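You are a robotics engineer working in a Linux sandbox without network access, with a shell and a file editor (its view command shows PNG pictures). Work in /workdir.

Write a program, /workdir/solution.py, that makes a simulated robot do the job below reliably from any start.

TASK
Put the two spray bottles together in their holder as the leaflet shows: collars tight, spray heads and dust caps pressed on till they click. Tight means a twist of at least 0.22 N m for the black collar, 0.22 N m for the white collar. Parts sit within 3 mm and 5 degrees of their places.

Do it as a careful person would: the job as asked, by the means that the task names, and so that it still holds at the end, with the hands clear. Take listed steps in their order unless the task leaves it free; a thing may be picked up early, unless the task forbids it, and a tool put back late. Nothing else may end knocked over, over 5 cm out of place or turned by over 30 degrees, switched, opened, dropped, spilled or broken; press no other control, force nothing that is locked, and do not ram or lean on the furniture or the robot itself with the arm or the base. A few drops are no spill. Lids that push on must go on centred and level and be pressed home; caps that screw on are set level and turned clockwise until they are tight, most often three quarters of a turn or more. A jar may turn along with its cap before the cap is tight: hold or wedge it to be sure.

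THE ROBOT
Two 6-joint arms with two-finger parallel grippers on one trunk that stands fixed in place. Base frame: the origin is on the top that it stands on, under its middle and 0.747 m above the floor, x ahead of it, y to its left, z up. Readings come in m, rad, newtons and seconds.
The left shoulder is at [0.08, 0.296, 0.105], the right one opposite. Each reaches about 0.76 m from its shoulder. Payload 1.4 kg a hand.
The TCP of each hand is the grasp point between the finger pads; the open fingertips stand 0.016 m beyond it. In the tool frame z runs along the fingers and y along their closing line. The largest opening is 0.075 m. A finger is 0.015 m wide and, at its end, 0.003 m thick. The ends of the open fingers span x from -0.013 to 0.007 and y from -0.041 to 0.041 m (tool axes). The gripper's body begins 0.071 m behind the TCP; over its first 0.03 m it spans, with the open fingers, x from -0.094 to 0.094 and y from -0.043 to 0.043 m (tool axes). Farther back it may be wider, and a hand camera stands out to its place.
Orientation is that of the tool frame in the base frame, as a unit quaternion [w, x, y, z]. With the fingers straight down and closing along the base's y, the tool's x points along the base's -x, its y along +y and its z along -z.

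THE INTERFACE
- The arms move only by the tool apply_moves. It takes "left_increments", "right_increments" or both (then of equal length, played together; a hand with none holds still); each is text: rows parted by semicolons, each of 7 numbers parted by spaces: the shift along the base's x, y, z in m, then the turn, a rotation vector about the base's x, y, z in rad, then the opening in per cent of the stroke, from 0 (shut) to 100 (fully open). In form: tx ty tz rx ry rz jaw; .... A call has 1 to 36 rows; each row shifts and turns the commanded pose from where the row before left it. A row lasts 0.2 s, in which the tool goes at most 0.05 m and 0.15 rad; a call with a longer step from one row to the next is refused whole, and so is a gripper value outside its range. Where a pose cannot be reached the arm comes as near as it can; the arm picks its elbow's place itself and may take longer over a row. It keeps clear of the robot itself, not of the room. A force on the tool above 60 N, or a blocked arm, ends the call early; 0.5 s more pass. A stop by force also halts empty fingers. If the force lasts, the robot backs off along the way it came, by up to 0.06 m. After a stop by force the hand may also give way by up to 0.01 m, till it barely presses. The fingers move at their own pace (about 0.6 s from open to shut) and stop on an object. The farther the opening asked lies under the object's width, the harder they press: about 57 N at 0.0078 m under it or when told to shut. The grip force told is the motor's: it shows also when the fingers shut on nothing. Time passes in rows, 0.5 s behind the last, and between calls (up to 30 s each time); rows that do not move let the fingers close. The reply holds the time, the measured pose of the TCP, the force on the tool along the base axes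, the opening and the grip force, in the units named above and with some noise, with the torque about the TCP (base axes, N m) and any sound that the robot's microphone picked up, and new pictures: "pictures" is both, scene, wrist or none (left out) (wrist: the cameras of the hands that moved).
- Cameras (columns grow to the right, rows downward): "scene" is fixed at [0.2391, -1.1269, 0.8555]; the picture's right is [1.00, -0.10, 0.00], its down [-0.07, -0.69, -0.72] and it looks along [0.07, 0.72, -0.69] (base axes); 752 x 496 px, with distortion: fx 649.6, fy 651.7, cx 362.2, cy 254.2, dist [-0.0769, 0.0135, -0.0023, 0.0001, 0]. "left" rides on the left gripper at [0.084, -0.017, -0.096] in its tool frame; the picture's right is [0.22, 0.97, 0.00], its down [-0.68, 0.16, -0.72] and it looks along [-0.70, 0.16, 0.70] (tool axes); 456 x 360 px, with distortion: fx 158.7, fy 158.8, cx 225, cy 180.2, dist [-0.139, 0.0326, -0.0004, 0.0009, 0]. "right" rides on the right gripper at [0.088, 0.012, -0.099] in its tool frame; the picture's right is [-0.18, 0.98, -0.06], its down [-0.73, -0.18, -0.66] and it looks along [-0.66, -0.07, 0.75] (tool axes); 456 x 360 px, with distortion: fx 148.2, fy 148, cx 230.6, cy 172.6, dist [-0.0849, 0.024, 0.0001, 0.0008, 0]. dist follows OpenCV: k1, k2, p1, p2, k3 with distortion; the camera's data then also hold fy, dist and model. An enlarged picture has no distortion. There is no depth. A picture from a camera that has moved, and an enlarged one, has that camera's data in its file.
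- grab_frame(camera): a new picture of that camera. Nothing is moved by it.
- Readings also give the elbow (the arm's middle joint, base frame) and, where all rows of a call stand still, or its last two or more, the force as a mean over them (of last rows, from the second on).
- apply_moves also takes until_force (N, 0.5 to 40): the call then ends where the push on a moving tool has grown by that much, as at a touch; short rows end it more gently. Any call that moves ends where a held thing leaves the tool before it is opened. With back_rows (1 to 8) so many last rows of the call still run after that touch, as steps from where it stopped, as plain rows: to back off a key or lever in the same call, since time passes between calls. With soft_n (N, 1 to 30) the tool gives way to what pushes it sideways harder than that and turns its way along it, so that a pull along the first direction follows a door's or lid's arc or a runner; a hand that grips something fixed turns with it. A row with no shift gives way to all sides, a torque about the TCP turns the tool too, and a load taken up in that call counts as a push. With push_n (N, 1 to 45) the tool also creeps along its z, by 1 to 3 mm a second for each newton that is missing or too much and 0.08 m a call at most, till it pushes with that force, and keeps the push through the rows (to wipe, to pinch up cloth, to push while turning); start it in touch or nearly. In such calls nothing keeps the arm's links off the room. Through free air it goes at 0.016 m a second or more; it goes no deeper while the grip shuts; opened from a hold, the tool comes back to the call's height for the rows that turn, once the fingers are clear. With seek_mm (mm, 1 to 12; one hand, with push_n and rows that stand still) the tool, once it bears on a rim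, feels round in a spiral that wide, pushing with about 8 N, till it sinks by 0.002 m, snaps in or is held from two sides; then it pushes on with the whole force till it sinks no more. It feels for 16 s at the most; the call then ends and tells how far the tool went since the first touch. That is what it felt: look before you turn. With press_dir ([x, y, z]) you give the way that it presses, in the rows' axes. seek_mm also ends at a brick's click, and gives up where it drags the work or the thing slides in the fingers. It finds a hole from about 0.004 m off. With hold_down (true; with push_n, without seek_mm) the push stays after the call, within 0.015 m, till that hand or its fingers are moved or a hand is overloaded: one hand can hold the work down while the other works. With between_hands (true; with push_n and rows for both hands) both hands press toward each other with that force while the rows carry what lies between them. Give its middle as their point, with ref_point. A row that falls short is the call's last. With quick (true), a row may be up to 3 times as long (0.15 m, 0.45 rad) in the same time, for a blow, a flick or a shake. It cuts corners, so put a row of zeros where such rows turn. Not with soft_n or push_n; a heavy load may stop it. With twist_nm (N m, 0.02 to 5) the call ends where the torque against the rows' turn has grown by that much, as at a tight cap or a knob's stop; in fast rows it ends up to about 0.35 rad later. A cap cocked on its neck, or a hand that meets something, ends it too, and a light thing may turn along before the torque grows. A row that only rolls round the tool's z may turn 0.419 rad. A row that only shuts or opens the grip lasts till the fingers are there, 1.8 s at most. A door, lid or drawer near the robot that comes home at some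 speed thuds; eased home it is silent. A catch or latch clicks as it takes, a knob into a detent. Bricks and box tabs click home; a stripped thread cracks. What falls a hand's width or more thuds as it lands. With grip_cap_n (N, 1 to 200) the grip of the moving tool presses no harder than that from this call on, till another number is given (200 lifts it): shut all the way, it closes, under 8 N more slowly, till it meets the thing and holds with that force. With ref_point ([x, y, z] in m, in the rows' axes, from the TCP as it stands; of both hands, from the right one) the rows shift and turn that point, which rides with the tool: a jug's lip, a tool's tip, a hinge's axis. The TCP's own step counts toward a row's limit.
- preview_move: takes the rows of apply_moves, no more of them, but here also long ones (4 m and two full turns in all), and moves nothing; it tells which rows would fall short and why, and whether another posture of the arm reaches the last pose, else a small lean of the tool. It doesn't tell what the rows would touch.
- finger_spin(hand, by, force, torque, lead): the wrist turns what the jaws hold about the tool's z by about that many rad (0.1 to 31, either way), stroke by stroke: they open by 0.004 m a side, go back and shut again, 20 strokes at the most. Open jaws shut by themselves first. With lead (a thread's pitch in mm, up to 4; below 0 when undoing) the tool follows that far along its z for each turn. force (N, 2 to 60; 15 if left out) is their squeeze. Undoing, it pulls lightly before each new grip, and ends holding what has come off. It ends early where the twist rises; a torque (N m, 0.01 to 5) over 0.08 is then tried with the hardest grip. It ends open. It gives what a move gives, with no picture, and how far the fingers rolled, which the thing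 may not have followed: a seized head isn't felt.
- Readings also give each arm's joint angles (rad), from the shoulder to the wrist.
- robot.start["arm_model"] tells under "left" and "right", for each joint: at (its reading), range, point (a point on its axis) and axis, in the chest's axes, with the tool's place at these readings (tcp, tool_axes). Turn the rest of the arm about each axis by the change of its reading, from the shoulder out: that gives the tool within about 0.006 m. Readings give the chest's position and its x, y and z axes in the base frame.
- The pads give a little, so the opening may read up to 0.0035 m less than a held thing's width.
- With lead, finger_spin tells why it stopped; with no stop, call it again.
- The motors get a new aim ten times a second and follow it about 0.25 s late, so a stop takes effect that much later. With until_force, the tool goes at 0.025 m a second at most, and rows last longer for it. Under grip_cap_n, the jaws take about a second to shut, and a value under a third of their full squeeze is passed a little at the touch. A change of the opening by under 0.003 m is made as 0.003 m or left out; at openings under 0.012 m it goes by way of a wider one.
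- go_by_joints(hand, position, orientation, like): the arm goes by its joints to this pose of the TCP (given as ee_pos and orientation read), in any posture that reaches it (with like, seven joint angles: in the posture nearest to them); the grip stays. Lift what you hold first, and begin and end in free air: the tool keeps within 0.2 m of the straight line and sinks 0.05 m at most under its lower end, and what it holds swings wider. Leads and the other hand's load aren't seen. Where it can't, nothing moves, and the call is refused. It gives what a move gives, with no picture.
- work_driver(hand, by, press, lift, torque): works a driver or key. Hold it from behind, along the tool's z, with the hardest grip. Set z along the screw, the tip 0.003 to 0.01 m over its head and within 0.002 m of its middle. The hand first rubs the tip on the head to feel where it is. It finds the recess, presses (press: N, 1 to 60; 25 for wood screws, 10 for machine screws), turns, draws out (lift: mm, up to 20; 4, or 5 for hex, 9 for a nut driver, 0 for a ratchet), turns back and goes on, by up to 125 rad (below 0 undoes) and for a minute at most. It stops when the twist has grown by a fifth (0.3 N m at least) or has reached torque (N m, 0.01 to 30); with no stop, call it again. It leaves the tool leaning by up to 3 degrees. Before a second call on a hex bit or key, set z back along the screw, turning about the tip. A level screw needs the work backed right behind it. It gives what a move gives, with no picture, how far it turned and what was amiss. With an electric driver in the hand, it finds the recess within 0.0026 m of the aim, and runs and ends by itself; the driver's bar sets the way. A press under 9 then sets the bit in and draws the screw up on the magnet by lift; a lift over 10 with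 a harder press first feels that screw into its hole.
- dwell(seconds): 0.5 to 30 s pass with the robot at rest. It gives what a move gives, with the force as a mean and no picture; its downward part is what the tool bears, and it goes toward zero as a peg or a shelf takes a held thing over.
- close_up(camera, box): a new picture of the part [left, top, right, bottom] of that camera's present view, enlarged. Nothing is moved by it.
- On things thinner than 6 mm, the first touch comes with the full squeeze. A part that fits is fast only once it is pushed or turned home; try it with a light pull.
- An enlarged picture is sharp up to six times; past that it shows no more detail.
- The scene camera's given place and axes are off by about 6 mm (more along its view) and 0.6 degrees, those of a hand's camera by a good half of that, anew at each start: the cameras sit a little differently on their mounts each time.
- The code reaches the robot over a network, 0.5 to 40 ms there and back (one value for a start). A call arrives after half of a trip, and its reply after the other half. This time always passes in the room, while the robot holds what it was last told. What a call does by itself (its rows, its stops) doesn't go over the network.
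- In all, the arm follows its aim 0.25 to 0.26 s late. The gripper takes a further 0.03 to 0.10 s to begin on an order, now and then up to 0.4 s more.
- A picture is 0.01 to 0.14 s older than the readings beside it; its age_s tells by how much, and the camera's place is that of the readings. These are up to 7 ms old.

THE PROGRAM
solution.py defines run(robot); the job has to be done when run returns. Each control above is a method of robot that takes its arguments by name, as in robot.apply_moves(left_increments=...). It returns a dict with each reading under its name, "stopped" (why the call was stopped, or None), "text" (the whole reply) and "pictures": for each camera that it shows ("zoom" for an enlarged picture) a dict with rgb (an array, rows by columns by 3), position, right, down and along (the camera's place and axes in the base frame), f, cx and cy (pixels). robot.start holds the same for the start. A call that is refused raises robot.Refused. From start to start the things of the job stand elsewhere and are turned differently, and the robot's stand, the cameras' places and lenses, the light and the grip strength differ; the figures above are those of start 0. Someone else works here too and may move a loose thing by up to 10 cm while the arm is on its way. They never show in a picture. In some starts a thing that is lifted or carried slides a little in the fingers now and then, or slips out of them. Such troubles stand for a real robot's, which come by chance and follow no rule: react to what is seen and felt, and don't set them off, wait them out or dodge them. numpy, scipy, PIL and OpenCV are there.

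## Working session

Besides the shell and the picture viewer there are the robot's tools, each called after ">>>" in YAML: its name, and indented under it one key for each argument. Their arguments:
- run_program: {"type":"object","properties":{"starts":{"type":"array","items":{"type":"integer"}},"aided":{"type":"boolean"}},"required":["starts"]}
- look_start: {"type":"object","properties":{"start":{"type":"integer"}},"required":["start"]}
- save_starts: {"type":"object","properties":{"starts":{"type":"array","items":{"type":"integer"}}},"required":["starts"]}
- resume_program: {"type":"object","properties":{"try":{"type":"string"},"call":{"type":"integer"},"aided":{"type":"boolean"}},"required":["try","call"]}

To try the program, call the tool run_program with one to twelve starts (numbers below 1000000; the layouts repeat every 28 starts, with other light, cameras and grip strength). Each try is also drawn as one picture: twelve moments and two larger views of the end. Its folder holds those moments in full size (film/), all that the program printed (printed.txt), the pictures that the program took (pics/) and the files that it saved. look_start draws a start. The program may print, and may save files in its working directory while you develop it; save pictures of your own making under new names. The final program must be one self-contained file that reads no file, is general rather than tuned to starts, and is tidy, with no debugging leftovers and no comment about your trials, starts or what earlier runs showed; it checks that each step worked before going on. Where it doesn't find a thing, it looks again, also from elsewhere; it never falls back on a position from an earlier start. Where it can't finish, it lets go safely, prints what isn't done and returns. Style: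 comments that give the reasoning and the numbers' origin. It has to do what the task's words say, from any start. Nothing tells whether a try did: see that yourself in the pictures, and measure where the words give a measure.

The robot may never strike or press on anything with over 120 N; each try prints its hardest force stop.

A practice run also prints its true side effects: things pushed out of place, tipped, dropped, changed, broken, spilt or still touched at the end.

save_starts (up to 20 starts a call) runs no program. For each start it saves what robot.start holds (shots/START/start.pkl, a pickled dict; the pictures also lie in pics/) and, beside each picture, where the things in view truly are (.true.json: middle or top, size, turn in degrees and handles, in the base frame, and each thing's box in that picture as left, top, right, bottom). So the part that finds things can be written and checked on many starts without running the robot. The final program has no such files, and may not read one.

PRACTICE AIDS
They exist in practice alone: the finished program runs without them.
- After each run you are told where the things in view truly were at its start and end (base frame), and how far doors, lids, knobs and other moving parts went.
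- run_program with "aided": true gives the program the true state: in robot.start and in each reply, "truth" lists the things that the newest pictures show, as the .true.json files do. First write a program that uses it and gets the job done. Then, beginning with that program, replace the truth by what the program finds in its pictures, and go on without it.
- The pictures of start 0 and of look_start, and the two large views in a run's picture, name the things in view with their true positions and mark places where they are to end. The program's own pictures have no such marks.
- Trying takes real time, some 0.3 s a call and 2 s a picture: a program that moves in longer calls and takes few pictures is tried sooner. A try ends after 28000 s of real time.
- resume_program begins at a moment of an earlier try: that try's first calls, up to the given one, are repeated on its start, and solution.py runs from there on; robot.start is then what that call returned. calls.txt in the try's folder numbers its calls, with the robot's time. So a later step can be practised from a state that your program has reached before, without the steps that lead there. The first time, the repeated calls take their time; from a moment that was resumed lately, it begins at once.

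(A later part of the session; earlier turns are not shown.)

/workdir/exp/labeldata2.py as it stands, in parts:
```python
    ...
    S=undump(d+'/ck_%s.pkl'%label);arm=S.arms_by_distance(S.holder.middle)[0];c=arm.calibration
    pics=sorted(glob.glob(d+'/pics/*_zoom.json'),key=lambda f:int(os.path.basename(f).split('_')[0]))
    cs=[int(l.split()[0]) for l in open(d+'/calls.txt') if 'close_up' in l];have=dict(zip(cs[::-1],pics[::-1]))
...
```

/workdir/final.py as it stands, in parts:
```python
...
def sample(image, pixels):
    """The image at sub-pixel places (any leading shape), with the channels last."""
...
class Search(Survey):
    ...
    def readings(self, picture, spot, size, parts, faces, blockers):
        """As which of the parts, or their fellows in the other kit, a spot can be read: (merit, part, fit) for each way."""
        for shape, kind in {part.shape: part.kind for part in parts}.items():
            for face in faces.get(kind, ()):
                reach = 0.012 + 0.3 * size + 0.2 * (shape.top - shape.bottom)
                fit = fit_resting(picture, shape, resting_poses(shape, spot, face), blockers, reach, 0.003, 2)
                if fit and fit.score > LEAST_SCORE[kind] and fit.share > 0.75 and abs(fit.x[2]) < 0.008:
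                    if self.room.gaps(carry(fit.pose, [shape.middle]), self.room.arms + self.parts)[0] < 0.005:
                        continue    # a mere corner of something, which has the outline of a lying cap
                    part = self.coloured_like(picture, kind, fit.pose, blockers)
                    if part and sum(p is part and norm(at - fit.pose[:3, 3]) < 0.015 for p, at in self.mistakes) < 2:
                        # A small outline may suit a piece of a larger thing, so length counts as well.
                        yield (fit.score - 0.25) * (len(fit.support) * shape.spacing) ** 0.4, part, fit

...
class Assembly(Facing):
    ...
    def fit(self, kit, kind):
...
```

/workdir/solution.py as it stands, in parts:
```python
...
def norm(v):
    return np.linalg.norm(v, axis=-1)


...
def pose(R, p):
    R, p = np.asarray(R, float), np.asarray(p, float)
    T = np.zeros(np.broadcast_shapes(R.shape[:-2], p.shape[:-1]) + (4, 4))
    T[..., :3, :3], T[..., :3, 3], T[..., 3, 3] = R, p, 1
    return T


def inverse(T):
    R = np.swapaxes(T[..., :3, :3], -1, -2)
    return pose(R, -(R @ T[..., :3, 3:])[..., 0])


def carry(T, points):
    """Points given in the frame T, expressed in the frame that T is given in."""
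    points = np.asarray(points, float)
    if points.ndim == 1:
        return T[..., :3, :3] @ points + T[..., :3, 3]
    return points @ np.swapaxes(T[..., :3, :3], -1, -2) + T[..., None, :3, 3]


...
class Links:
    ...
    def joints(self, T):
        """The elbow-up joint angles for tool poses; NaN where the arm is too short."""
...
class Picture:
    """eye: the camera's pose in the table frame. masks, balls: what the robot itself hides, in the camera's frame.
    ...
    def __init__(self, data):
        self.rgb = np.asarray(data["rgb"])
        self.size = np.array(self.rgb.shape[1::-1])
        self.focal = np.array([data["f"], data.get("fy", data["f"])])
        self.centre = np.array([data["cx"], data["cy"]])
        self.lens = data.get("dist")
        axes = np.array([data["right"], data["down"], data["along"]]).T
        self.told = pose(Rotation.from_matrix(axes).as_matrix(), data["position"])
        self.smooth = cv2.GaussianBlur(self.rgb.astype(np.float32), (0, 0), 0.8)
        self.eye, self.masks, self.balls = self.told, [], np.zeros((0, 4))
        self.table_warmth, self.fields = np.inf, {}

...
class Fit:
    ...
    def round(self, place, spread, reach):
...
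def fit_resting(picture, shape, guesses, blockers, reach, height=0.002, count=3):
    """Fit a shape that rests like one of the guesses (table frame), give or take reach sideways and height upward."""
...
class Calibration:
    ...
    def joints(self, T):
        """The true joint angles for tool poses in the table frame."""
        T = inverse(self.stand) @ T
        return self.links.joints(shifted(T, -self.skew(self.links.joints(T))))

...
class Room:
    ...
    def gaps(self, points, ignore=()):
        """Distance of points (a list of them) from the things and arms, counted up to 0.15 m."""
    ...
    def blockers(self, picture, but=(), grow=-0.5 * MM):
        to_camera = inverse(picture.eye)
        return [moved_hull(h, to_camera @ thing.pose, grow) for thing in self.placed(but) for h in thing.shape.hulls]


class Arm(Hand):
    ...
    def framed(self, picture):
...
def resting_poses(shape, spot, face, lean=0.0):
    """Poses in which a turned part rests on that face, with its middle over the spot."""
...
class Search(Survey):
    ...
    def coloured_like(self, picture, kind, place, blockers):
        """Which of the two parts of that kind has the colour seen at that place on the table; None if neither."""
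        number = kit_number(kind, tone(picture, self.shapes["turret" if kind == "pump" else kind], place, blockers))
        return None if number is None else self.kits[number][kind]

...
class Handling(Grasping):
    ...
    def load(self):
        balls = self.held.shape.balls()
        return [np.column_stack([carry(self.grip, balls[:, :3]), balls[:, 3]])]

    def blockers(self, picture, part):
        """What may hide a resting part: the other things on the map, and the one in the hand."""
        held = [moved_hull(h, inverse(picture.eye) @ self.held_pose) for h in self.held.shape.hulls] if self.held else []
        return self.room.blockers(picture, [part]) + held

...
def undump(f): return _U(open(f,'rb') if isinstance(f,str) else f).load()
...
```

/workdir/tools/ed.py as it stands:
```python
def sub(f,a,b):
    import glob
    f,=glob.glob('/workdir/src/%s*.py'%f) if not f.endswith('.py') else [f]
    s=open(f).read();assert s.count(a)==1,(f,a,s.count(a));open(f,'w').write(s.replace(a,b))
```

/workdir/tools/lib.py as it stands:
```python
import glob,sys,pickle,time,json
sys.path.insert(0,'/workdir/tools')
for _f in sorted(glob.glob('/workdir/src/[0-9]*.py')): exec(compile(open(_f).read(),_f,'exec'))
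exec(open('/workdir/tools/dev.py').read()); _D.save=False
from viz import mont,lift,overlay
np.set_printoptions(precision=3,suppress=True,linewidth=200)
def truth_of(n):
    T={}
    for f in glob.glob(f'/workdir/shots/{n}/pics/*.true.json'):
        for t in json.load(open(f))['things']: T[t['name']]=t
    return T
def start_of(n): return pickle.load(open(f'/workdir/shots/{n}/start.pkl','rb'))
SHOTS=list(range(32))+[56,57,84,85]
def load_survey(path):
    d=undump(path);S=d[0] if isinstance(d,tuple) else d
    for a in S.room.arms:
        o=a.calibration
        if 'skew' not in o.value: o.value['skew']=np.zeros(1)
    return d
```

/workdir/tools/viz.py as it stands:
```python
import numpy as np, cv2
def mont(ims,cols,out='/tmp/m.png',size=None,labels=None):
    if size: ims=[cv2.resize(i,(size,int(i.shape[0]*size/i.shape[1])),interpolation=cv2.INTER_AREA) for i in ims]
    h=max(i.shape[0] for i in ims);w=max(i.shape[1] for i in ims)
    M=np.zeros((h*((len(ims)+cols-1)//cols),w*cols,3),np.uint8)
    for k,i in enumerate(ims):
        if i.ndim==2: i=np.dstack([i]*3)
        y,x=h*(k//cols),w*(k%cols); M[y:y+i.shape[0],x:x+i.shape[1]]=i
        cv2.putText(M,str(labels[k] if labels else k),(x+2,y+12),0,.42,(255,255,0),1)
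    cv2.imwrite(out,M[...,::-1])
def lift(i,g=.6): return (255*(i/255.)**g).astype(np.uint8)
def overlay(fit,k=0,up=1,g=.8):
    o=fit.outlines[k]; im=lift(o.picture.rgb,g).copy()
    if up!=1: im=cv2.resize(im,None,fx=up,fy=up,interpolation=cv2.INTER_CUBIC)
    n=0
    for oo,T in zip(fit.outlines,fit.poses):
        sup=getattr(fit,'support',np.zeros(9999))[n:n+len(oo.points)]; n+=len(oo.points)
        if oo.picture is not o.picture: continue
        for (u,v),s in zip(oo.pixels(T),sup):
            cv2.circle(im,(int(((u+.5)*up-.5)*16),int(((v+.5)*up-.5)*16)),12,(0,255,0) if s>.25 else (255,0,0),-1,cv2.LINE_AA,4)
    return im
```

```bash
cd /workdir && cp final_052.py solution.py; grep "found\|scan\|is \|^\[" runs/053_start459210/printed.txt | cut -c1-150; cat > exp/cornerhead.py <<'EOF'
exec(open('/workdir/tools/lib.py').read())
S=undump('/workdir/runs/053_start459210/ck_prep.pkl');arm=S.worker;head=S.kits[0]['head']
print(arm.links.foot,arm.calibration.stand[:3,3],head.pose is not None and head.middle)
H=head.middle if head.pose is not None else np.array([0.101,-0.406,0.007]);head.pose=None
d='/workdir/runs/052_start459210/pics/'
for n in [118,121,153,197,199,239,240,298,958,964,977,978,1047,1049,1059,1165,1184,1199,1200,1244,1245,1284,1287,1298,1426,1448,1488,1490,2271]:
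    j=json.load(open(d+'%03d_zoom.json'%n));j['rgb']=cv2.imread(d+'%03d_zoom.png'%n)[...,::-1].copy()
    p=Picture(j);arm.q=arm.links.joints(p.told@inverse(arm.calibration.told_mount));p=arm.framed(p)
    bl=S.room.blockers(p)
    f=fit_resting(p,head.shape,resting_poses(head.shape,H,'up'),bl,0.02,0.003,2)
    print(n,f,f and (f.pose[:3,3]*1e3).round(1),f and 'gap %.1f'%(S.room.gaps(carry(f.pose,[head.shape.middle]),S.room.arms+S.parts)[0]*1e3),f and getattr(S.coloured_like(p,'head',f.pose,bl),'name',None))
EOF
python exp/cornerhead.py
```

```text
#90 found rack [ 427.03 -414.25   43.58] [0. 0. 1.] TRUE [0.431, -0.411, 0.038] z[-0.007, 0.083] yaw -68 tilt 0
#91 found white pump [ 437.08 -441.96   60.93] [0. 0. 1.] TRUE [0.442, -0.438, 0.055] z[0.001, 0.108] yaw 127 tilt 0
#94 is grey cap [f34 s0.78 sh1.00]
#94 found grey cap [ 255.63 -482.78   12.45] [-0.51 -0.86  0.  ] TRUE [0.261, -0.48, 0.006] z[-0.007, 0.019] yaw -120 tilt 90
#95 is white head [f35 s0.65 sh1.00]
#95 found white head [ 181.97 -409.81    8.32] [0. 0. 1.] TRUE [0.187, -0.407, 0.001] z[-0.007, 0.008] yaw 135 tilt 0
#97 is white collar [f36 s0.66 sh1.00]
#97 found white collar [ 385.8  -319.42    9.47] [0. 0. 1.] TRUE [0.39, -0.316, 0.004] z[-0.007, 0.014] yaw -16 tilt 0
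#102 is black head [f37 s0.75 sh0.86]
#102 found black head [  95.61 -408.02    7.1 ] [0. 0. 1.] TRUE [0.101, -0.406, 0.001] z[-0.007, 0.008] yaw -122 tilt 0
#104 is black collar [f38 s0.72 sh1.00]
#104 found black collar [ 545.57 -562.64    8.88] [0. 0. 1.] TRUE [0.55, -0.558, 0.004] z[-0.007, 0.014] yaw -119 tilt 0
#106 scan 0 ['amber bottle', 'black pump', 'blue bottle', 'clear cap']
#111 is blue bottle [f40 s0.70 sh1.00]
#111 found blue bottle [ 151.56 -166.45   47.27] [0. 0. 1.] TRUE [0.154, -0.165, 0.039] z[-0.007, 0.085] yaw 38 tilt 0
#113 is clear cap [f41 s0.65 sh1.00]
#113 found clear cap [ 295.15 -261.98   13.51] [0.05 1.   0.  ] TRUE [0.299, -0.26, 0.006] z[-0.007, 0.019] yaw 88 tilt 90
#115 is amber bottle [f42 s0.52 sh1.00]
#115 found amber bottle [ 376.34 -200.4    46.72] [0. 0. 1.] TRUE [0.38, -0.198, 0.039] z[-0.007, 0.085] yaw 140 tilt 0
#115 scan 1 ['black pump']
#117 scan 2 ['black pump']
#120 scan 3 ['black pump']
#123 found black pump [ 416.48 -386.55   59.87] [0. 0. 1.] TRUE [0.42, -0.384, 0.055] z[0.001, 0.108] yaw -83 tilt 0
#123 scan 4 []
[] [ 0.06 -0.3   0.  ] [0. 0. 0.]
[ 0.06 -0.3   0.  ] [0.001 0.001 0.004] [ 0.096 -0.408  0.007]
118 <__main__.Fit object at 0x7fe700157cb0> [  96.1 -407.8   -0.6] gap 4.8 black head
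121 <__main__.Fit object at 0x7fe6ff9d5590> [  96.3 -407.7    0. ] gap 4.7 black head
153 <__main__.Fit object at 0x7fe6ffd2bbb0> [  94.9 -407.6    0.4] gap 4.6 black head
197 <__main__.Fit object at 0x7fe7001df020> [  96.5 -407.    -0. ] gap 4.0 black head
199 <__main__.Fit object at 0x7fe6ff9c9a50> [  96.4 -407.    -0.2] gap 4.0 black head
239 <__main__.Fit object at 0x7fe6ffc97c50> [  96.6 -408.1    0.2] gap 5.1 black head
240 <__main__.Fit object at 0x7fe6ff9b1ef0> [  96.6 -408.2    0.1] gap 5.2 black head
298 <__main__.Fit object at 0x7fe71a074bb0> [  95.7 -407.3    0.8] gap 4.3 black head
958 <__main__.Fit object at 0x7fe6ff9bca10> [  97.1 -407.6    0.3] gap 4.6 black head
964 <__main__.Fit object at 0x7fe6ffd3edb0> [  97.2 -407.5    0.4] gap 4.5 black head
977 <__main__.Fit object at 0x7fe6ff97adf0> [  95.8 -408.1   -0.3] gap 5.1 black head
978 <__main__.Fit object at 0x7fe6ffd54dd0> [  96.1 -407.8    0.1] gap 4.8 black head
1047 <__main__.Fit object at 0x7fe6ffd54e60> [  96.  -407.9    0.3] gap 4.9 white head
1049 <__main__.Fit object at 0x7fe6ffd54dd0> [  96.  -408.    -0.1] gap 5.0 white head
1059 <__main__.Fit object at 0x7fe6ffd54e60> [  94.8 -407.4    0.6] gap 4.4 black head
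1165 <__main__.Fit object at 0x7fe6ffd54dd0> [ 111.2 -420.2    0.2] gap 20.5 white head
1184 <__main__.Fit object at 0x7fe6ffd54e60> [  96.6 -407.6    0.9] gap 4.6 black head
1199 <__main__.Fit object at 0x7fe6ffd54dd0> [  96.2 -408.1    0.2] gap 5.1 black head
1200 <__main__.Fit object at 0x7fe6ffd54e60> [  96.2 -408.1    0.4] gap 5.1 black head
1244 <__main__.Fit object at 0x7fe6ffd54dd0> [  95.9 -407.9    0.2] gap 4.9 black head
1245 <__main__.Fit object at 0x7fe6ffd54e60> [  95.9 -407.9    0.3] gap 4.9 black head
1284 <__main__.Fit object at 0x7fe6ffd54dd0> [  95.9 -407.1   -0. ] gap 4.1 black head
1287 <__main__.Fit object at 0x7fe6ffd54e60> [  95.9 -407.2    0.1] gap 4.2 black head
1298 None None None None
1426 <__main__.Fit object at 0x7fe6ffd54e60> [  96.6 -407.3    0.7] gap 4.3 black head
1448 <__main__.Fit object at 0x7fe6ffd54ef0> [  95.7 -408.1   -0. ] gap 5.1 None
1488 <__main__.Fit object at 0x7fe6ffd54e60> [  95.5 -407.3   -0.1] gap 4.3 black head
1490 <__main__.Fit object at 0x7fe6ffd54ef0> [  95.5 -407.3    0.1] gap 4.3 black head
2271 <__main__.Fit object at 0x7fe6ffd54e60> [  96.2 -408.4    0.7] gap 5.4 black head
```

```bash
cd /workdir && python - <<'EOF'
exec(open('/workdir/tools/ed.py').read())
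sub('82', '''                    if self.room.gaps(carry(fit.pose, [shape.middle]), self.room.arms + self.parts)[0] < 0.005:
                        continue    # a mere corner of something, which has the outline of a lying cap
''', '''                    gap = self.room.gaps(carry(fit.pose, [shape.middle]), self.room.arms + self.parts)[0]
                    if gap < min(0.005, shape.radius - 0.0075):    # the map is not that far wrong
                        continue    # a mere corner of something, which has the outline of a lying cap
''')
EOF
cp -r src src_054 && python tools/final.py install && cp solution.py final_054.py; python - <<'EOF'
import random
random.seed(20270105)
used=set(map(int,open('/workdir/data/final_starts.txt').read().replace(',',' ').replace('[',' ').replace(']',' ').replace('|',' ').split()))
out=[]
L=[24,1,4,5,7,13,17,23]+random.sample([0,21,19,12,18,14,20,8,6,10,2,22,15,9,27,26],16)
for l in L:
    n=random.randrange(100,35000)*28+l
    assert n not in used
    out.append(n)
print(out,L)
open('/workdir/data/final_starts2.txt','w').write(' '.join(map(str,out)))
EOF
```

```text
unused ['_', 'run']
undefined []
unused in edges {'eye'}
2843 lines, longest 164
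[748884, 910281, 700424, 534497, 922523, 473857, 837861, 661327, 778762, 767362, 645298, 183994, 356635, 763880, 960660, 531096, 326984, 871375, 892598, 35410, 192089, 469077, 301058, 419851] [24, 1, 4, 5, 7, 13, 17, 23, 26, 22, 10, 6, 27, 12, 8, 20, 0, 15, 14, 18, 9, 21, 2, 19]
```

>>> run_program:
  starts: [358347,679571,188904,46645,748884,910281,700424,534497]
  aided: false

```text
start 358347: the program ran to its end; ended at 1251 s after 1041 calls; force stops 0; side effects: none; picture: runs/054_start358347/film.png
truly, at the start (base frame, m): amber glass bottle middle [0.329, 0.358, 0.039], turned 59.0 degrees; black spray pump middle [0.124, 0.14, 0.054], turned 94.0 degrees; blue glass bottle middle [0.556, 0.395, 0.039], turned 95.0 degrees; white spray pump middle [0.158, 0.186, 0.054], turned -53.0 degrees; black collar middle [0.375, 0.465, 0.004], turned -169.0 degrees; black spray head middle [0.006, 0.166, 0.002], turned -7.0 degrees; grey dust cap middle [0.269, 0.08, 0.007], turned -35.0 degrees; white collar middle [0.236, 0.38, 0.004], turned -67.0 degrees; white spray head middle [0.276, 0.455, 0.002], turned 153.0 degrees; clear dust cap middle [0.059, 0.072, 0.007], turned 34.0 degrees; leaflet middle [0.526, 0.056, 0.128], turned -139.0 degrees; pump rack middle [0.141, 0.163, 0.038], turned -126.0 degrees
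truly, at the end (base frame, m): amber glass bottle middle [0.285, 0.294, 0.047], turned -136.0 degrees; blue glass bottle middle [0.24, 0.25, 0.047], turned -135.0 degrees; white spray pump middle [0.24, 0.25, 0.063], turned 67.0 degrees; black collar middle [0.285, 0.294, 0.092], turned -157.0 degrees; grey dust cap middle [0.285, 0.294, 0.113], turned 168.0 degrees; white collar middle [0.24, 0.25, 0.092], turned -126.0 degrees; white spray head middle [0.24, 0.25, 0.117], turned 95.0 degrees; clear dust cap middle [0.24, 0.25, 0.113], turned -163.0 degrees; pump rack middle [0.141, 0.163, 0.038], turned -126.0 degrees; leaflet middle [0.526, 0.056, 0.128], turned -139.0 degrees
black collar: turned with 0.39 N m
white collar: turned with 0.42 N m
Both spray bottles are together.

start 679571: the program ran to its end; ended at 1222 s after 1045 calls; force stops 0; side effects: none; picture: runs/054_start679571/film.png
truly, at the start (base frame, m): amber glass bottle middle [0.333, -0.189, 0.046], turned 125.0 degrees; black spray pump middle [0.494, -0.42, 0.061], turned 134.0 degrees; blue glass bottle middle [0.08, -0.089, 0.046], turned 111.0 degrees; white spray pump middle [0.511, -0.477, 0.061], turned 53.0 degrees; black collar middle [0.29, -0.381, 0.01], turned -174.0 degrees; black spray head middle [0.173, -0.324, 0.007], turned 109.0 degrees; grey dust cap middle [0.426, -0.231, 0.012], turned 53.0 degrees; white collar middle [0.554, -0.303, 0.01], turned -104.0 degrees; white spray head middle [0.46, -0.184, 0.007], turned -116.0 degrees; clear dust cap middle [0.336, -0.024, 0.012], turned 46.0 degrees; pump rack middle [0.503, -0.449, 0.045], turned -73.0 degrees; leaflet middle [0.557, -0.032, 0.125], turned -40.0 degrees
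truly, at the end (base frame, m): amber glass bottle middle [0.302, -0.277, 0.054], turned -36.0 degrees; blue glass bottle middle [0.357, -0.315, 0.054], turned -35.0 degrees; white spray pump middle [0.357, -0.316, 0.071], turned 165.0 degrees; black collar middle [0.302, -0.277, 0.101], turned 66.0 degrees; grey dust cap middle [0.302, -0.277, 0.123], turned 61.0 degrees; white collar middle [0.357, -0.315, 0.101], turned -171.0 degrees; white spray head middle [0.357, -0.316, 0.126], turned 158.0 degrees; clear dust cap middle [0.357, -0.315, 0.123], turned 103.0 degrees; pump rack middle [0.503, -0.449, 0.045], turned -73.0 degrees; leaflet middle [0.557, -0.032, 0.125], turned -40.0 degrees
black collar: turned with 0.38 N m
white collar: turned with 0.33 N m
Both spray bottles are together.

start 188904: the program ran to its end; ended at 1277 s after 1113 calls; force stops 0; side effects: none; picture: runs/054_start188904/film.png
truly, at the start (base frame, m): amber glass bottle middle [0.348, -0.19, 0.038], turned -136.0 degrees; black spray pump middle [0.431, -0.286, 0.053], turned 117.0 degrees; blue glass bottle middle [0.171, -0.187, 0.038], turned -16.0 degrees; white spray pump middle [0.474, -0.322, 0.053], turned -52.0 degrees; black collar middle [0.073, -0.166, 0.004], turned -131.0 degrees; black spray head middle [0.33, -0.386, 0.001], turned -133.0 degrees; grey dust cap middle [0.494, -0.568, 0.006], turned -22.0 degrees; white collar middle [0.283, -0.213, 0.004], turned -60.0 degrees; white spray head middle [0.44, -0.209, 0.001], turned 64.0 degrees; clear dust cap middle [0.131, -0.387, 0.006], turned -34.0 degrees; pump rack middle [0.452, -0.304, 0.037], turned -40.0 degrees; leaflet middle [0.455, -0.06, 0.122], turned -40.0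 degrees
truly, at the end (base frame, m): amber glass bottle middle [0.244, -0.272, 0.046], turned -40.0 degrees; blue glass bottle middle [0.292, -0.315, 0.046], turned -40.0 degrees; white spray pump middle [0.292, -0.314, 0.062], turned 54.0 degrees; black collar middle [0.244, -0.272, 0.09], turned 168.0 degrees; grey dust cap middle [0.244, -0.272, 0.111], turned 126.0 degrees; white collar middle [0.292, -0.315, 0.09], turned 45.0 degrees; white spray head middle [0.292, -0.314, 0.115], turned -154.0 degrees; clear dust cap middle [0.292, -0.315, 0.111], turned 29.0 degrees; pump rack middle [0.452, -0.304, 0.037], turned -40.0 degrees; leaflet middle [0.455, -0.06, 0.122], turned -40.0 degrees
black collar: turned with 0.37 N m
white collar: the white collar is not where it was
white collar: turned with 0.39 N m
Both spray bottles are together.

start 46645: the program ran to its end; ended at 1565 s after 1253 calls; force stops 0; side effects: none; picture: runs/054_start46645/film.png
truly, at the start (base frame, m): amber glass bottle middle [0.181, -0.174, 0.038], turned -59.0 degrees; black spray pump middle [0.432, -0.438, 0.053], turned -82.0 degrees; blue glass bottle middle [0.25, -0.135, 0.038], turned 160.0 degrees; white spray pump middle [0.455, -0.493, 0.053], turned 76.0 degrees; black collar middle [0.175, -0.382, 0.002], turned 33.0 degrees; black spray head middle [0.371, -0.538, -0.001], turned -156.0 degrees; grey dust cap middle [0.413, -0.355, 0.004], turned 111.0 degrees; white collar middle [0.223, -0.226, 0.002], turned -76.0 degrees; white spray head middle [0.318, -0.196, -0.001], turned 169.0 degrees; clear dust cap middle [0.556, -0.527, 0.004], turned -53.0 degrees; pump rack middle [0.443, -0.466, 0.037], turned -68.0 degrees
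truly, at the end (base frame, m): amber glass bottle middle [0.241, -0.31, 0.046], turned -52.0 degrees; blue glass bottle middle [0.286, -0.361, 0.046], turned -48.0 degrees; white spray pump middle [0.286, -0.361, 0.063], turned 167.0 degrees; black collar middle [0.241, -0.31, 0.093], turned 129.0 degrees; grey dust cap middle [0.241, -0.31, 0.115], turned 176.0 degrees; white collar middle [0.286, -0.361, 0.093], turned 95.0 degrees; white spray head middle [0.286, -0.361, 0.119], turned -51.0 degrees; clear dust cap middle [0.286, -0.361, 0.115], turned 38.0 degrees; pump rack middle [0.443, -0.466, 0.037], turned -68.0 degrees; leaflet middle [0.569, -0.189, 0.132], turned -37.0 degrees
black collar: the left hand has no room to turn the amber bottle
black collar: turned with 0.34 N m
white collar: the left hand has no room to turn the blue bottle
white collar: turned with 0.35 N m
clear cap: the blue bottle is not seen where it should be
clear cap: the blue bottle is not seen where it should be
Both spray bottles are together.

start 748884: the program ran to its end; ended at 1717 s after 1276 calls; force stops 0; side effects: none; picture: runs/054_start748884/film.png
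truly, at the start (base frame, m): amber glass bottle middle [0.219, -0.195, 0.038], turned -91.0 degrees; black spray pump middle [0.267, -0.365, 0.053], turned -141.0 degrees; blue glass bottle middle [0.035, -0.152, 0.038], turned -60.0 degrees; white spray pump middle [0.251, -0.308, 0.053], turned -16.0 degrees; black collar middle [0.067, -0.603, 0.002], turned 75.0 degrees; black spray head middle [0.239, -0.025, -0.001], turned 18.0 degrees; grey dust cap middle [0.147, -0.554, 0.004], turned -83.0 degrees; white collar middle [-0.055, -0.516, 0.002], turned 118.0 degrees; white spray head middle [0.05, -0.068, -0.001], turned 2.0 degrees; clear dust cap middle [0.171, -0.372, 0.004], turned -134.0 degrees; pump rack middle [0.259, -0.337, 0.037], turned -74.0 degrees; leaflet middle [0.47, -0.203, 0.116], turned -104.0 degrees
truly, at the end (base frame, m): amber glass bottle middle [0.141, -0.18, 0.046], turned -97.0 degrees; blue glass bottle middle [0.133, -0.246, 0.046], turned -97.0 degrees; black collar middle [0.141, -0.18, 0.092], turned -37.0 degrees; grey dust cap middle [0.141, -0.18, 0.114], turned -89.0 degrees; white collar middle [0.133, -0.246, 0.092], turned 108.0 degrees; white spray head middle [0.133, -0.246, 0.118], turned -158.0 degrees; clear dust cap middle [0.133, -0.246, 0.114], turned -52.0 degrees; pump rack middle [0.259, -0.337, 0.037], turned -74.0 degrees; leaflet middle [0.47, -0.203, 0.116], turned -104.0 degrees
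black collar: turned with 0.52 N m
white collar: the arm was stopped on its way (a row fell short)
white collar: turned with 0.34 N m
grey cap: the grey cap is not where it was
grey cap: the arm was stopped (a row fell short)
blue label: the view of the blue bottle is too steep to show its label
Both spray bottles are together.

start 910281: the program ran to its end; ended at 1382 s after 1122 calls; force stops 0; side effects: none; picture: runs/054_start910281/film.png
truly, at the start (base frame, m): amber glass bottle middle [0.241, 0.37, 0.044], turned 172.0 degrees; black spray pump middle [0.147, 0.06, 0.059], turned -93.0 degrees; blue glass bottle middle [0.147, 0.423, 0.044], turned 106.0 degrees; white spray pump middle [0.131, 0.004, 0.059], turned -110.0 degrees; black collar middle [0.291, -0.036, 0.008], turned -143.0 degrees; black spray head middle [0.273, 0.2, 0.005], turned -92.0 degrees; grey dust cap middle [0.215, -0.179, 0.01], turned 152.0 degrees; white collar middle [0.035, 0.159, 0.008], turned -87.0 degrees; white spray head middle [0.269, 0.487, 0.005], turned 41.0 degrees; clear dust cap middle [0.247, 0.098, 0.01], turned 96.0 degrees; leaflet middle [0.426, 0.21, 0.127], turned -94.0 degrees; pump rack middle [0.139, 0.032, 0.043], turned -106.0 degrees
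truly, at the end (base frame, m): amber glass bottle middle [0.176, 0.27, 0.052], turned -98.0 degrees; blue glass bottle middle [0.165, 0.204, 0.052], turned -100.0 degrees; white spray pump middle [0.165, 0.204, 0.069], turned 33.0 degrees; black collar middle [0.176, 0.27, 0.098], turned 69.0 degrees; black spray head middle [0.175, 0.27, 0.124], turned 49.0 degrees; grey dust cap middle [0.176, 0.27, 0.12], turned -158.0 degrees; white collar middle [0.165, 0.204, 0.098], turned -126.0 degrees; white spray head middle [0.165, 0.204, 0.124], turned -99.0 degrees; clear dust cap middle [0.165, 0.204, 0.12], turned -179.0 degrees; pump rack middle [0.139, 0.032, 0.043], turned -106.0 degrees; leaflet middle [0.426, 0.21, 0.127], turned -94.0 degrees
black collar: turned with 0.44 N m
white collar: turned with 0.38 N m
blue label: the blue bottle is not seen where it should be
Both spray bottles are together.

start 700424: the program ran to its end; ended at 1249 s after 1053 calls; force stops 0; side effects: none; picture: runs/054_start700424/film.png
truly, at the start (base frame, m): amber glass bottle middle [0.302, -0.19, 0.041], turned 25.0 degrees; black spray pump middle [0.452, -0.323, 0.055], turned 95.0 degrees; blue glass bottle middle [0.247, -0.144, 0.041], turned -176.0 degrees; white spray pump middle [0.432, -0.271, 0.055], turned 123.0 degrees; black collar middle [0.135, -0.158, 0.006], turned -69.0 degrees; black spray head middle [0.183, -0.089, 0.004], turned -144.0 degrees; grey dust cap middle [0.324, -0.378, 0.009], turned -57.0 degrees; white collar middle [0.279, -0.481, 0.006], turned -159.0 degrees; white spray head middle [0.393, -0.518, 0.004], turned -176.0 degrees; clear dust cap middle [0.417, -0.617, 0.009], turned -5.0 degrees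; leaflet middle [0.503, -0.071, 0.137], turned -37.0 degrees; pump rack middle [0.442, -0.297, 0.04], turned -69.0 degrees
truly, at the end (base frame, m): amber glass bottle middle [0.232, -0.279, 0.048], turned -47.0 degrees; blue glass bottle middle [0.277, -0.327, 0.048], turned -50.0 degrees; white spray pump middle [0.277, -0.326, 0.064], turned 22.0 degrees; black collar middle [0.232, -0.279, 0.092], turned -124.0 degrees; grey dust cap middle [0.232, -0.279, 0.113], turned 118.0 degrees; white collar middle [0.277, -0.327, 0.092], turned 76.0 degrees; white spray head middle [0.277, -0.326, 0.117], turned 49.0 degrees; clear dust cap middle [0.277, -0.327, 0.113], turned 20.0 degrees; pump rack middle [0.442, -0.297, 0.04], turned -69.0 degrees; leaflet middle [0.503, -0.071, 0.137], turned -37.0 degrees
black collar: turned with 0.46 N m
white collar: turned with 0.41 N m
Both spray bottles are together.

start 534497: the program ran to its end; ended at 1265 s after 1077 calls; force stops 0; side effects: none; picture: runs/054_start534497/film.png
truly, at the start (base frame, m): amber glass bottle middle [0.099, -0.127, 0.039], turned 135.0 degrees; black spray pump middle [0.416, -0.466, 0.054], turned 17.0 degrees; blue glass bottle middle [0.333, -0.294, 0.039], turned 99.0 degrees; white spray pump middle [0.415, -0.522, 0.054], turned -29.0 degrees; black collar middle [0.542, -0.54, 0.005], turned 130.0 degrees; black spray head middle [0.439, -0.681, 0.003], turned 32.0 degrees; grey dust cap middle [0.454, -0.288, 0.008], turned -29.0 degrees; white collar middle [0.155, -0.419, 0.005], turned -2.0 degrees; white spray head middle [0.653, -0.5, 0.003], turned 126.0 degrees; clear dust cap middle [0.379, -0.213, 0.008], turned -52.0 degrees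; pump rack middle [0.415, -0.494, 0.039], turned -92.0 degrees; leaflet middle [0.514, -0.132, 0.126], turned -52.0 degrees
truly, at the end (base frame, m): amber glass bottle middle [0.259, -0.328, 0.047], turned -45.0 degrees; blue glass bottle middle [0.305, -0.373, 0.047], turned -46.0 degrees; white spray pump middle [0.305, -0.374, 0.063], turned -89.0 degrees; black collar middle [0.259, -0.328, 0.091], turned 114.0 degrees; grey dust cap middle [0.259, -0.328, 0.112], turned 85.0 degrees; white collar middle [0.305, -0.373, 0.091], turned -65.0 degrees; white spray head middle [0.305, -0.374, 0.115], turned 58.0 degrees; clear dust cap middle [0.305, -0.373, 0.112], turned 99.0 degrees; pump rack middle [0.415, -0.494, 0.039], turned -92.0 degrees; leaflet middle [0.514, -0.132, 0.126], turned -52.0 degrees
black collar: turned with 0.34 N m
white collar: the white collar is not where it was
white collar: turned with 0.37 N m
Both spray bottles are together.
```

>>> run_program:
  starts: [922523,473857,837861,661327,778762,767362,645298,183994]
  aided: false

```text
start 922523: the program ran to its end; ended at 1344 s after 1064 calls; force stops 0; side effects: none; picture: runs/055_start922523/film.png
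truly, at the start (base frame, m): amber glass bottle middle [0.554, 0.338, 0.039], turned 110.0 degrees; black spray pump middle [0.109, 0.116, 0.055], turned 8.0 degrees; blue glass bottle middle [0.376, 0.452, 0.039], turned -56.0 degrees; white spray pump middle [0.153, 0.156, 0.055], turned 135.0 degrees; black collar middle [0.307, 0.166, 0.003], turned 174.0 degrees; black spray head middle [0.046, 0.149, 0.0], turned 107.0 degrees; grey dust cap middle [0.199, 0.429, 0.006], turned -146.0 degrees; white collar middle [0.446, 0.246, 0.003], turned 87.0 degrees; white spray head middle [0.17, 0.242, 0.0], turned 122.0 degrees; clear dust cap middle [0.211, 0.074, 0.006], turned 70.0 degrees
truly, at the end (base frame, m): amber glass bottle middle [0.309, 0.31, 0.047], turned -145.0 degrees; blue glass bottle middle [0.253, 0.273, 0.047], turned -145.0 degrees; white spray pump middle [0.253, 0.272, 0.065], turned 39.0 degrees; black collar middle [0.309, 0.31, 0.094], turned -47.0 degrees; grey dust cap middle [0.309, 0.31, 0.116], turned -120.0 degrees; white collar middle [0.253, 0.273, 0.094], turned 0.0 degrees; white spray head middle [0.253, 0.272, 0.12], turned -18.0 degrees; clear dust cap middle [0.253, 0.273, 0.116], turned 88.0 degrees; pump rack middle [0.131, 0.136, 0.038], turned -137.0 degrees; leaflet middle [0.534, 0.118, 0.117], turned -147.0 degrees
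black collar: turned with 0.49 N m
white collar: turned with 0.40 N m
clear cap: the arm was stopped on its way (stopped in row 7 (left hand): the held thing left the tool; the commanded pose is now the measured one)
Both spray bottles are together.

start 473857: the program ran to its end; ended at 1254 s after 1110 calls; force stops 0; side effects: none; picture: runs/055_start473857/film.png
truly, at the start (base frame, m): amber glass bottle middle [0.234, -0.08, 0.04], turned 130.0 degrees; black spray pump middle [0.499, -0.44, 0.055], turned 38.0 degrees; blue glass bottle middle [0.43, -0.228, 0.04], turned -164.0 degrees; white spray pump middle [0.47, -0.392, 0.055], turned -141.0 degrees; black collar middle [0.505, -0.533, 0.006], turned 43.0 degrees; black spray head middle [0.32, -0.471, 0.003], turned -173.0 degrees; grey dust cap middle [0.242, -0.218, 0.008], turned 130.0 degrees; white collar middle [0.372, -0.555, 0.006], turned -76.0 degrees; white spray head middle [0.354, -0.279, 0.003], turned -109.0 degrees; clear dust cap middle [0.23, -0.437, 0.008], turned -2.0 degrees; pump rack middle [0.485, -0.416, 0.04], turned -59.0 degrees; leaflet middle [0.44, -0.042, 0.122], turned -47.0 degrees
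truly, at the end (base frame, m): amber glass bottle middle [0.261, -0.314, 0.048], turned -39.0 degrees; blue glass bottle middle [0.311, -0.356, 0.048], turned -40.0 degrees; white spray pump middle [0.312, -0.355, 0.065], turned -159.0 degrees; black collar middle [0.261, -0.314, 0.093], turned -83.0 degrees; grey dust cap middle [0.261, -0.314, 0.114], turned -18.0 degrees; white collar middle [0.311, -0.356, 0.093], turned 40.0 degrees; white spray head middle [0.312, -0.355, 0.117], turned -28.0 degrees; clear dust cap middle [0.311, -0.356, 0.114], turned -96.0 degrees; pump rack middle [0.485, -0.416, 0.04], turned -59.0 degrees; leaflet middle [0.44, -0.042, 0.122], turned -47.0 degrees
black collar: turned with 0.37 N m
white collar: turned with 0.42 N m
Both spray bottles are together.

start 837861: the program ran to its end; ended at 1157 s after 972 calls; force stops 0; side effects: none; picture: runs/055_start837861/film.png
truly, at the start (base frame, m): amber glass bottle middle [0.315, -0.164, 0.04], turned -111.0 degrees; black spray pump middle [0.486, -0.305, 0.054], turned -134.0 degrees; blue glass bottle middle [0.168, 0.05, 0.04], turned -38.0 degrees; white spray pump middle [0.542, -0.31, 0.054], turned -30.0 degrees; black collar middle [0.375, -0.278, 0.006], turned 148.0 degrees; black spray head middle [0.271, -0.107, 0.003], turned -5.0 degrees; grey dust cap middle [0.16, -0.236, 0.008], turned 75.0 degrees; white collar middle [0.572, -0.479, 0.006], turned 11.0 degrees; white spray head middle [0.533, -0.53, 0.003], turned 80.0 degrees; clear dust cap middle [0.295, -0.427, 0.008], turned -10.0 degrees; leaflet middle [0.486, -0.019, 0.132], turned -45.0 degrees
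truly, at the end (base frame, m): amber glass bottle middle [0.246, -0.243, 0.047], turned -34.0 degrees; blue glass bottle middle [0.3, -0.277, 0.047], turned -32.0 degrees; white spray pump middle [0.3, -0.276, 0.063], turned -109.0 degrees; black collar middle [0.246, -0.243, 0.091], turned -36.0 degrees; grey dust cap middle [0.246, -0.243, 0.112], turned -62.0 degrees; white collar middle [0.3, -0.277, 0.091], turned 156.0 degrees; white spray head middle [0.3, -0.276, 0.116], turned -145.0 degrees; clear dust cap middle [0.3, -0.277, 0.112], turned -43.0 degrees; pump rack middle [0.514, -0.307, 0.039], turned -6.0 degrees; leaflet middle [0.486, -0.019, 0.132], turned -45.0 degrees
black collar: turned with 0.39 N m
white collar: turned with 0.38 N m
Both spray bottles are together.

start 661327: the program ran to its end; ended at 1184 s after 984 calls; force stops 0; side effects: none; picture: runs/055_start661327/film.png
truly, at the start (base frame, m): amber glass bottle middle [0.387, -0.197, 0.046], turned 137.0 degrees; black spray pump middle [0.518, -0.323, 0.061], turned -32.0 degrees; blue glass bottle middle [0.29, -0.171, 0.046], turned -154.0 degrees; white spray pump middle [0.484, -0.275, 0.061], turned 2.0 degrees; black collar middle [0.47, -0.483, 0.01], turned 82.0 degrees; black spray head middle [0.105, -0.164, 0.007], turned -57.0 degrees; grey dust cap middle [0.674, -0.36, 0.012], turned 147.0 degrees; white collar middle [0.432, -0.362, 0.01], turned -74.0 degrees; white spray head middle [0.569, -0.431, 0.007], turned -131.0 degrees; clear dust cap middle [0.257, -0.371, 0.012], turned 163.0 degrees; leaflet middle [0.564, -0.085, 0.128], turned -30.0 degrees
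truly, at the end (base frame, m): amber glass bottle middle [0.308, -0.283, 0.053], turned -37.0 degrees; blue glass bottle middle [0.36, -0.323, 0.053], turned -38.0 degrees; white spray pump middle [0.361, -0.322, 0.07], turned 70.0 degrees; black collar middle [0.308, -0.283, 0.1], turned -133.0 degrees; grey dust cap middle [0.308, -0.283, 0.121], turned -122.0 degrees; white collar middle [0.36, -0.323, 0.1], turned 44.0 degrees; white spray head middle [0.361, -0.322, 0.125], turned -64.0 degrees; clear dust cap middle [0.36, -0.323, 0.121], turned -63.0 degrees; pump rack middle [0.501, -0.299, 0.045], turned -55.0 degrees; leaflet middle [0.564, -0.085, 0.128], turned -30.0 degrees
black collar: turned with 0.40 N m
white collar: turned with 0.33 N m
Both spray bottles are together.

start 778762: the program ran to its end; ended at 1249 s after 1026 calls; force stops 0; side effects: none; picture: runs/055_start778762/film.png
truly, at the start (base frame, m): amber glass bottle middle [0.49, -0.216, 0.039], turned 5.0 degrees; black spray pump middle [0.481, -0.431, 0.054], turned -16.0 degrees; blue glass bottle middle [0.254, -0.14, 0.039], turned 160.0 degrees; white spray pump middle [0.525, -0.467, 0.054], turned 79.0 degrees; black collar middle [0.147, -0.079, 0.004], turned -50.0 degrees; black spray head middle [0.377, -0.527, 0.001], turned -57.0 degrees; grey dust cap middle [0.493, -0.336, 0.007], turned -38.0 degrees; white collar middle [0.646, -0.259, 0.004], turned 151.0 degrees; white spray head middle [0.685, -0.546, 0.001], turned 64.0 degrees; clear dust cap middle [0.353, -0.441, 0.007], turned -127.0 degrees; leaflet middle [0.406, 0.006, 0.134], turned -28.0 degrees; pump rack middle [0.503, -0.449, 0.038], turned -40.0 degrees
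truly, at the end (base frame, m): amber glass bottle middle [0.311, -0.282, 0.047], turned -32.0 degrees; blue glass bottle middle [0.367, -0.316, 0.047], turned -31.0 degrees; white spray pump middle [0.367, -0.315, 0.064], turned 152.0 degrees; black collar middle [0.311, -0.282, 0.093], turned 166.0 degrees; grey dust cap middle [0.311, -0.282, 0.114], turned 139.0 degrees; white collar middle [0.367, -0.316, 0.093], turned -21.0 degrees; white spray head middle [0.367, -0.315, 0.119], turned -102.0 degrees; clear dust cap middle [0.367, -0.316, 0.114], turned 6.0 degrees; pump rack middle [0.503, -0.449, 0.038], turned -40.0 degrees; leaflet middle [0.406, 0.006, 0.134], turned -28.0 degrees
black collar: turned with 0.38 N m
white collar: turned with 0.36 N m
Both spray bottles are together.

start 767362: the program ran to its end; ended at 1162 s after 987 calls; force stops 0; side effects: none; picture: runs/055_start767362/film.png
truly, at the start (base frame, m): amber glass bottle middle [0.194, -0.41, 0.035], turned -24.0 degrees; black spray pump middle [0.553, -0.348, 0.05], turned 120.0 degrees; blue glass bottle middle [0.495, -0.298, 0.035], turned -126.0 degrees; white spray pump middle [0.566, -0.403, 0.05], turned -129.0 degrees; black collar middle [0.334, -0.156, 0.001], turned 178.0 degrees; black spray head middle [0.6, -0.54, -0.002], turned 163.0 degrees; grey dust cap middle [0.449, -0.496, 0.003], turned -143.0 degrees; white collar middle [0.287, -0.136, 0.001], turned -47.0 degrees; white spray head middle [0.29, -0.41, -0.002], turned 112.0 degrees; clear dust cap middle [0.363, -0.231, 0.003], turned -21.0 degrees; leaflet middle [0.558, -0.068, 0.134], turned -30.0 degrees; pump rack middle [0.56, -0.376, 0.034], turned -76.0 degrees
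truly, at the end (base frame, m): amber glass bottle middle [0.317, -0.311, 0.042], turned -36.0 degrees; blue glass bottle middle [0.367, -0.348, 0.042], turned -36.0 degrees; white spray pump middle [0.366, -0.348, 0.059], turned 134.0 degrees; black collar middle [0.317, -0.311, 0.087], turned 89.0 degrees; grey dust cap middle [0.317, -0.311, 0.108], turned 135.0 degrees; white collar middle [0.367, -0.348, 0.087], turned 97.0 degrees; white spray head middle [0.366, -0.348, 0.111], turned -57.0 degrees; clear dust cap middle [0.367, -0.348, 0.108], turned 0.0 degrees; pump rack middle [0.559, -0.376, 0.034], turned -77.0 degrees; leaflet middle [0.558, -0.068, 0.134], turned -30.0 degrees
white pump: the fingers have not got the white pump
white pump: the blue bottle is not seen where it should be
black collar: turned with 0.40 N m
white collar: turned with 0.35 N m
Both spray bottles are together.

start 645298: the program ran to its end; ended at 1305 s after 1098 calls; force stops 0; side effects: none; picture: runs/055_start645298/film.png
truly, at the start (base frame, m): amber glass bottle middle [0.38, -0.198, 0.039], turned 140.0 degrees; black spray pump middle [0.42, -0.384, 0.055], turned -83.0 degrees; blue glass bottle middle [0.154, -0.165, 0.039], turned 38.0 degrees; white spray pump middle [0.442, -0.438, 0.055], turned 127.0 degrees; black collar middle [0.55, -0.558, 0.004], turned -119.0 degrees; black spray head middle [0.101, -0.406, 0.001], turned -122.0 degrees; grey dust cap middle [0.261, -0.48, 0.006], turned -120.0 degrees; white collar middle [0.39, -0.316, 0.004], turned -16.0 degrees; white spray head middle [0.187, -0.407, 0.001], turned 135.0 degrees; clear dust cap middle [0.299, -0.26, 0.006], turned 88.0 degrees; pump rack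 middle [0.431, -0.411, 0.038], turned -68.0 degrees; leaflet middle [0.505, -0.094, 0.127], turned -62.0 degrees
truly, at the end (base frame, m): amber glass bottle middle [0.224, -0.286, 0.047], turned -57.0 degrees; blue glass bottle middle [0.261, -0.342, 0.047], turned -54.0 degrees; white spray pump middle [0.261, -0.343, 0.064], turned -76.0 degrees; black collar middle [0.224, -0.286, 0.094], turned 85.0 degrees; grey dust cap middle [0.224, -0.286, 0.115], turned -27.0 degrees; white collar middle [0.261, -0.342, 0.094], turned -104.0 degrees; white spray head middle [0.261, -0.343, 0.119], turned 174.0 degrees; clear dust cap middle [0.261, -0.342, 0.115], turned -174.0 degrees; pump rack middle [0.431, -0.411, 0.038], turned -68.0 degrees; leaflet middle [0.505, -0.094, 0.127], turned -62.0 degrees
black collar: turned with 0.34 N m
white collar: turned with 0.37 N m
Both spray bottles are together.

start 183994: the program ran to its end; ended at 1385 s after 1125 calls; force stops 0; side effects: none; picture: runs/055_start183994/film.png
truly, at the start (base frame, m): amber glass bottle middle [0.233, 0.111, 0.043], turned 111.0 degrees; black spray pump middle [0.47, 0.433, 0.058], turned 174.0 degrees; blue glass bottle middle [0.416, 0.148, 0.043], turned -49.0 degrees; white spray pump middle [0.451, 0.378, 0.058], turned 123.0 degrees; black collar middle [0.578, 0.632, 0.008], turned 76.0 degrees; black spray head middle [0.633, 0.503, 0.005], turned 116.0 degrees; grey dust cap middle [0.481, 0.224, 0.01], turned -82.0 degrees; white collar middle [0.21, 0.216, 0.008], turned -20.0 degrees; white spray head middle [0.396, 0.482, 0.005], turned -134.0 degrees; clear dust cap middle [0.574, 0.371, 0.01], turned 98.0 degrees; leaflet middle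 [0.226, 0.564, 0.132], turned 53.0 degrees; pump rack middle [0.461, 0.405, 0.042], turned 70.0 degrees
truly, at the end (base frame, m): amber glass bottle middle [0.347, 0.241, 0.051], turned 50.0 degrees; blue glass bottle middle [0.391, 0.29, 0.051], turned 50.0 degrees; white spray pump middle [0.39, 0.29, 0.068], turned 30.0 degrees; black collar middle [0.347, 0.241, 0.097], turned -135.0 degrees; black spray head middle [0.347, 0.24, 0.123], turned -116.0 degrees; grey dust cap middle [0.347, 0.241, 0.119], turned -9.0 degrees; white collar middle [0.391, 0.29, 0.097], turned 140.0 degrees; white spray head middle [0.39, 0.29, 0.123], turned -22.0 degrees; clear dust cap middle [0.391, 0.29, 0.119], turned -76.0 degrees; pump rack middle [0.461, 0.405, 0.042], turned 70.0 degrees; leaflet middle [0.226, 0.564, 0.132], turned 53.0 degrees
black collar: turned with 0.39 N m
white collar: turned with 0.36 N m
Both spray bottles are together.
```

```bash
cd /workdir && cmp solution.py final_054.py && cmp solution.py runs/055_start183994/solution.py && echo same; grep -nE "^(import|from) |trace|pickle|open\(|truth|print\(" solution.py | cut -c1-140; sed -n '/    def press_home/,/^# ---/p' solution.py | head -22; python - <<'EOF'
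import cv2,numpy as np,glob,json
A={358347:(.285,.294,.047),679571:(.302,-.277,.054),188904:(.244,-.272,.046),46645:(.241,-.31,.046),748884:(.141,-.18,.046),910281:(.176,.27,.052),700424:(.232,-.279,.048),534497:(.259,-.328,.047),
922523:(.309,.31,.047),473857:(.261,-.314,.048),837861:(.246,-.243,.047),661327:(.308,-.283,.053),778762:(.311,-.282,.047),767362:(.317,-.311,.042),645298:(.224,-.286,.047),183994:(.347,.241,.051)}
ims=[]
for s,a in A.items():
    d=glob.glob('runs/05[45]_start%d/pics/'%s)[0];P=np.array(a)+[0,0,0.058];L=[]
    for f in glob.glob(d+'*_zoom.json'):
        n=int(f.split('/')[-1].split('_')[0]);j=json.load(open(f));v=P-np.array(j['position']);z=v@j['along']
        if z<0.05 or np.linalg.norm(v)>0.22: continue
        L.append((n,j,v,z,f))
    L.sort(key=lambda t:t[0]);have={t[0] for t in L};best=None
    for n,j,v,z,f in L:
        if n-1 in have and n-2 in have:
            h,w=cv2.imread(f[:-4]+'png').shape[:2]
            u,r=j['cx']+j['f']*(v@j['right'])/z,j['cy']+j['f']*(v@j['down'])/z
            if 0.1*w<u<0.9*w and 0.05*h<r<0.95*h and w*z/j['f']<0.12: best=(n,f)
    n=best[0]-2
    im=cv2.resize(cv2.imread(d+'%03d_zoom.png'%n),(300,240));cv2.putText(im,'%d #%d'%(s,n),(4,16),0,0.55,(0,255,255),2);ims.append(im)
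m=np.vstack([np.hstack(ims[i:i+4]) for i in range(0,16,4)])
cv2.imwrite('pics/m.png',(255*(m/255.)**0.65).astype(np.uint8))
EOF
```

```text
same
9:import math
10:import re
11:from collections import Counter, namedtuple
12:from contextlib import suppress
14:import numpy as np
15:import cv2
16:from scipy import ndimage
17:from scipy.optimize import least_squares
18:from scipy.spatial import ConvexHull
19:from scipy.spatial.distance import cdist
20:from scipy.spatial.transform import Rotation
2624:        print(f"{kit['collar'].name}: turned with {firmest(twists):.2f} N m")
2827:                print(f"{kit[kind].name}: {trouble}")
2838:        print(f"Cannot go on: {trouble}")
2843:    print("Not done: " + ", ".join(undone) if undone else "Both spray bottles are together.")
    def press_home(self, kit, part):
        """Press on a head or cap that sits on its seat but has not clicked."""
        self.presses[part] += 1
        if part.kind == "cap" or self.presses[part] > 5:
            self.press_with_tips(kit, part)
        else:    # under the fingertips a head may cock and spring off; between the pads it stays straight
            self.seize_in_place(part, shifted(self.seat(kit, "head"), UP * 0.005))
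            if not self.push_head(kit):
                self.insert(kit)
            self.release()
        if not self.worker.clicked:
            raise Trouble(f"the {part.name} has not clicked")


# ---------------------------------------------------------------------------------------------
```

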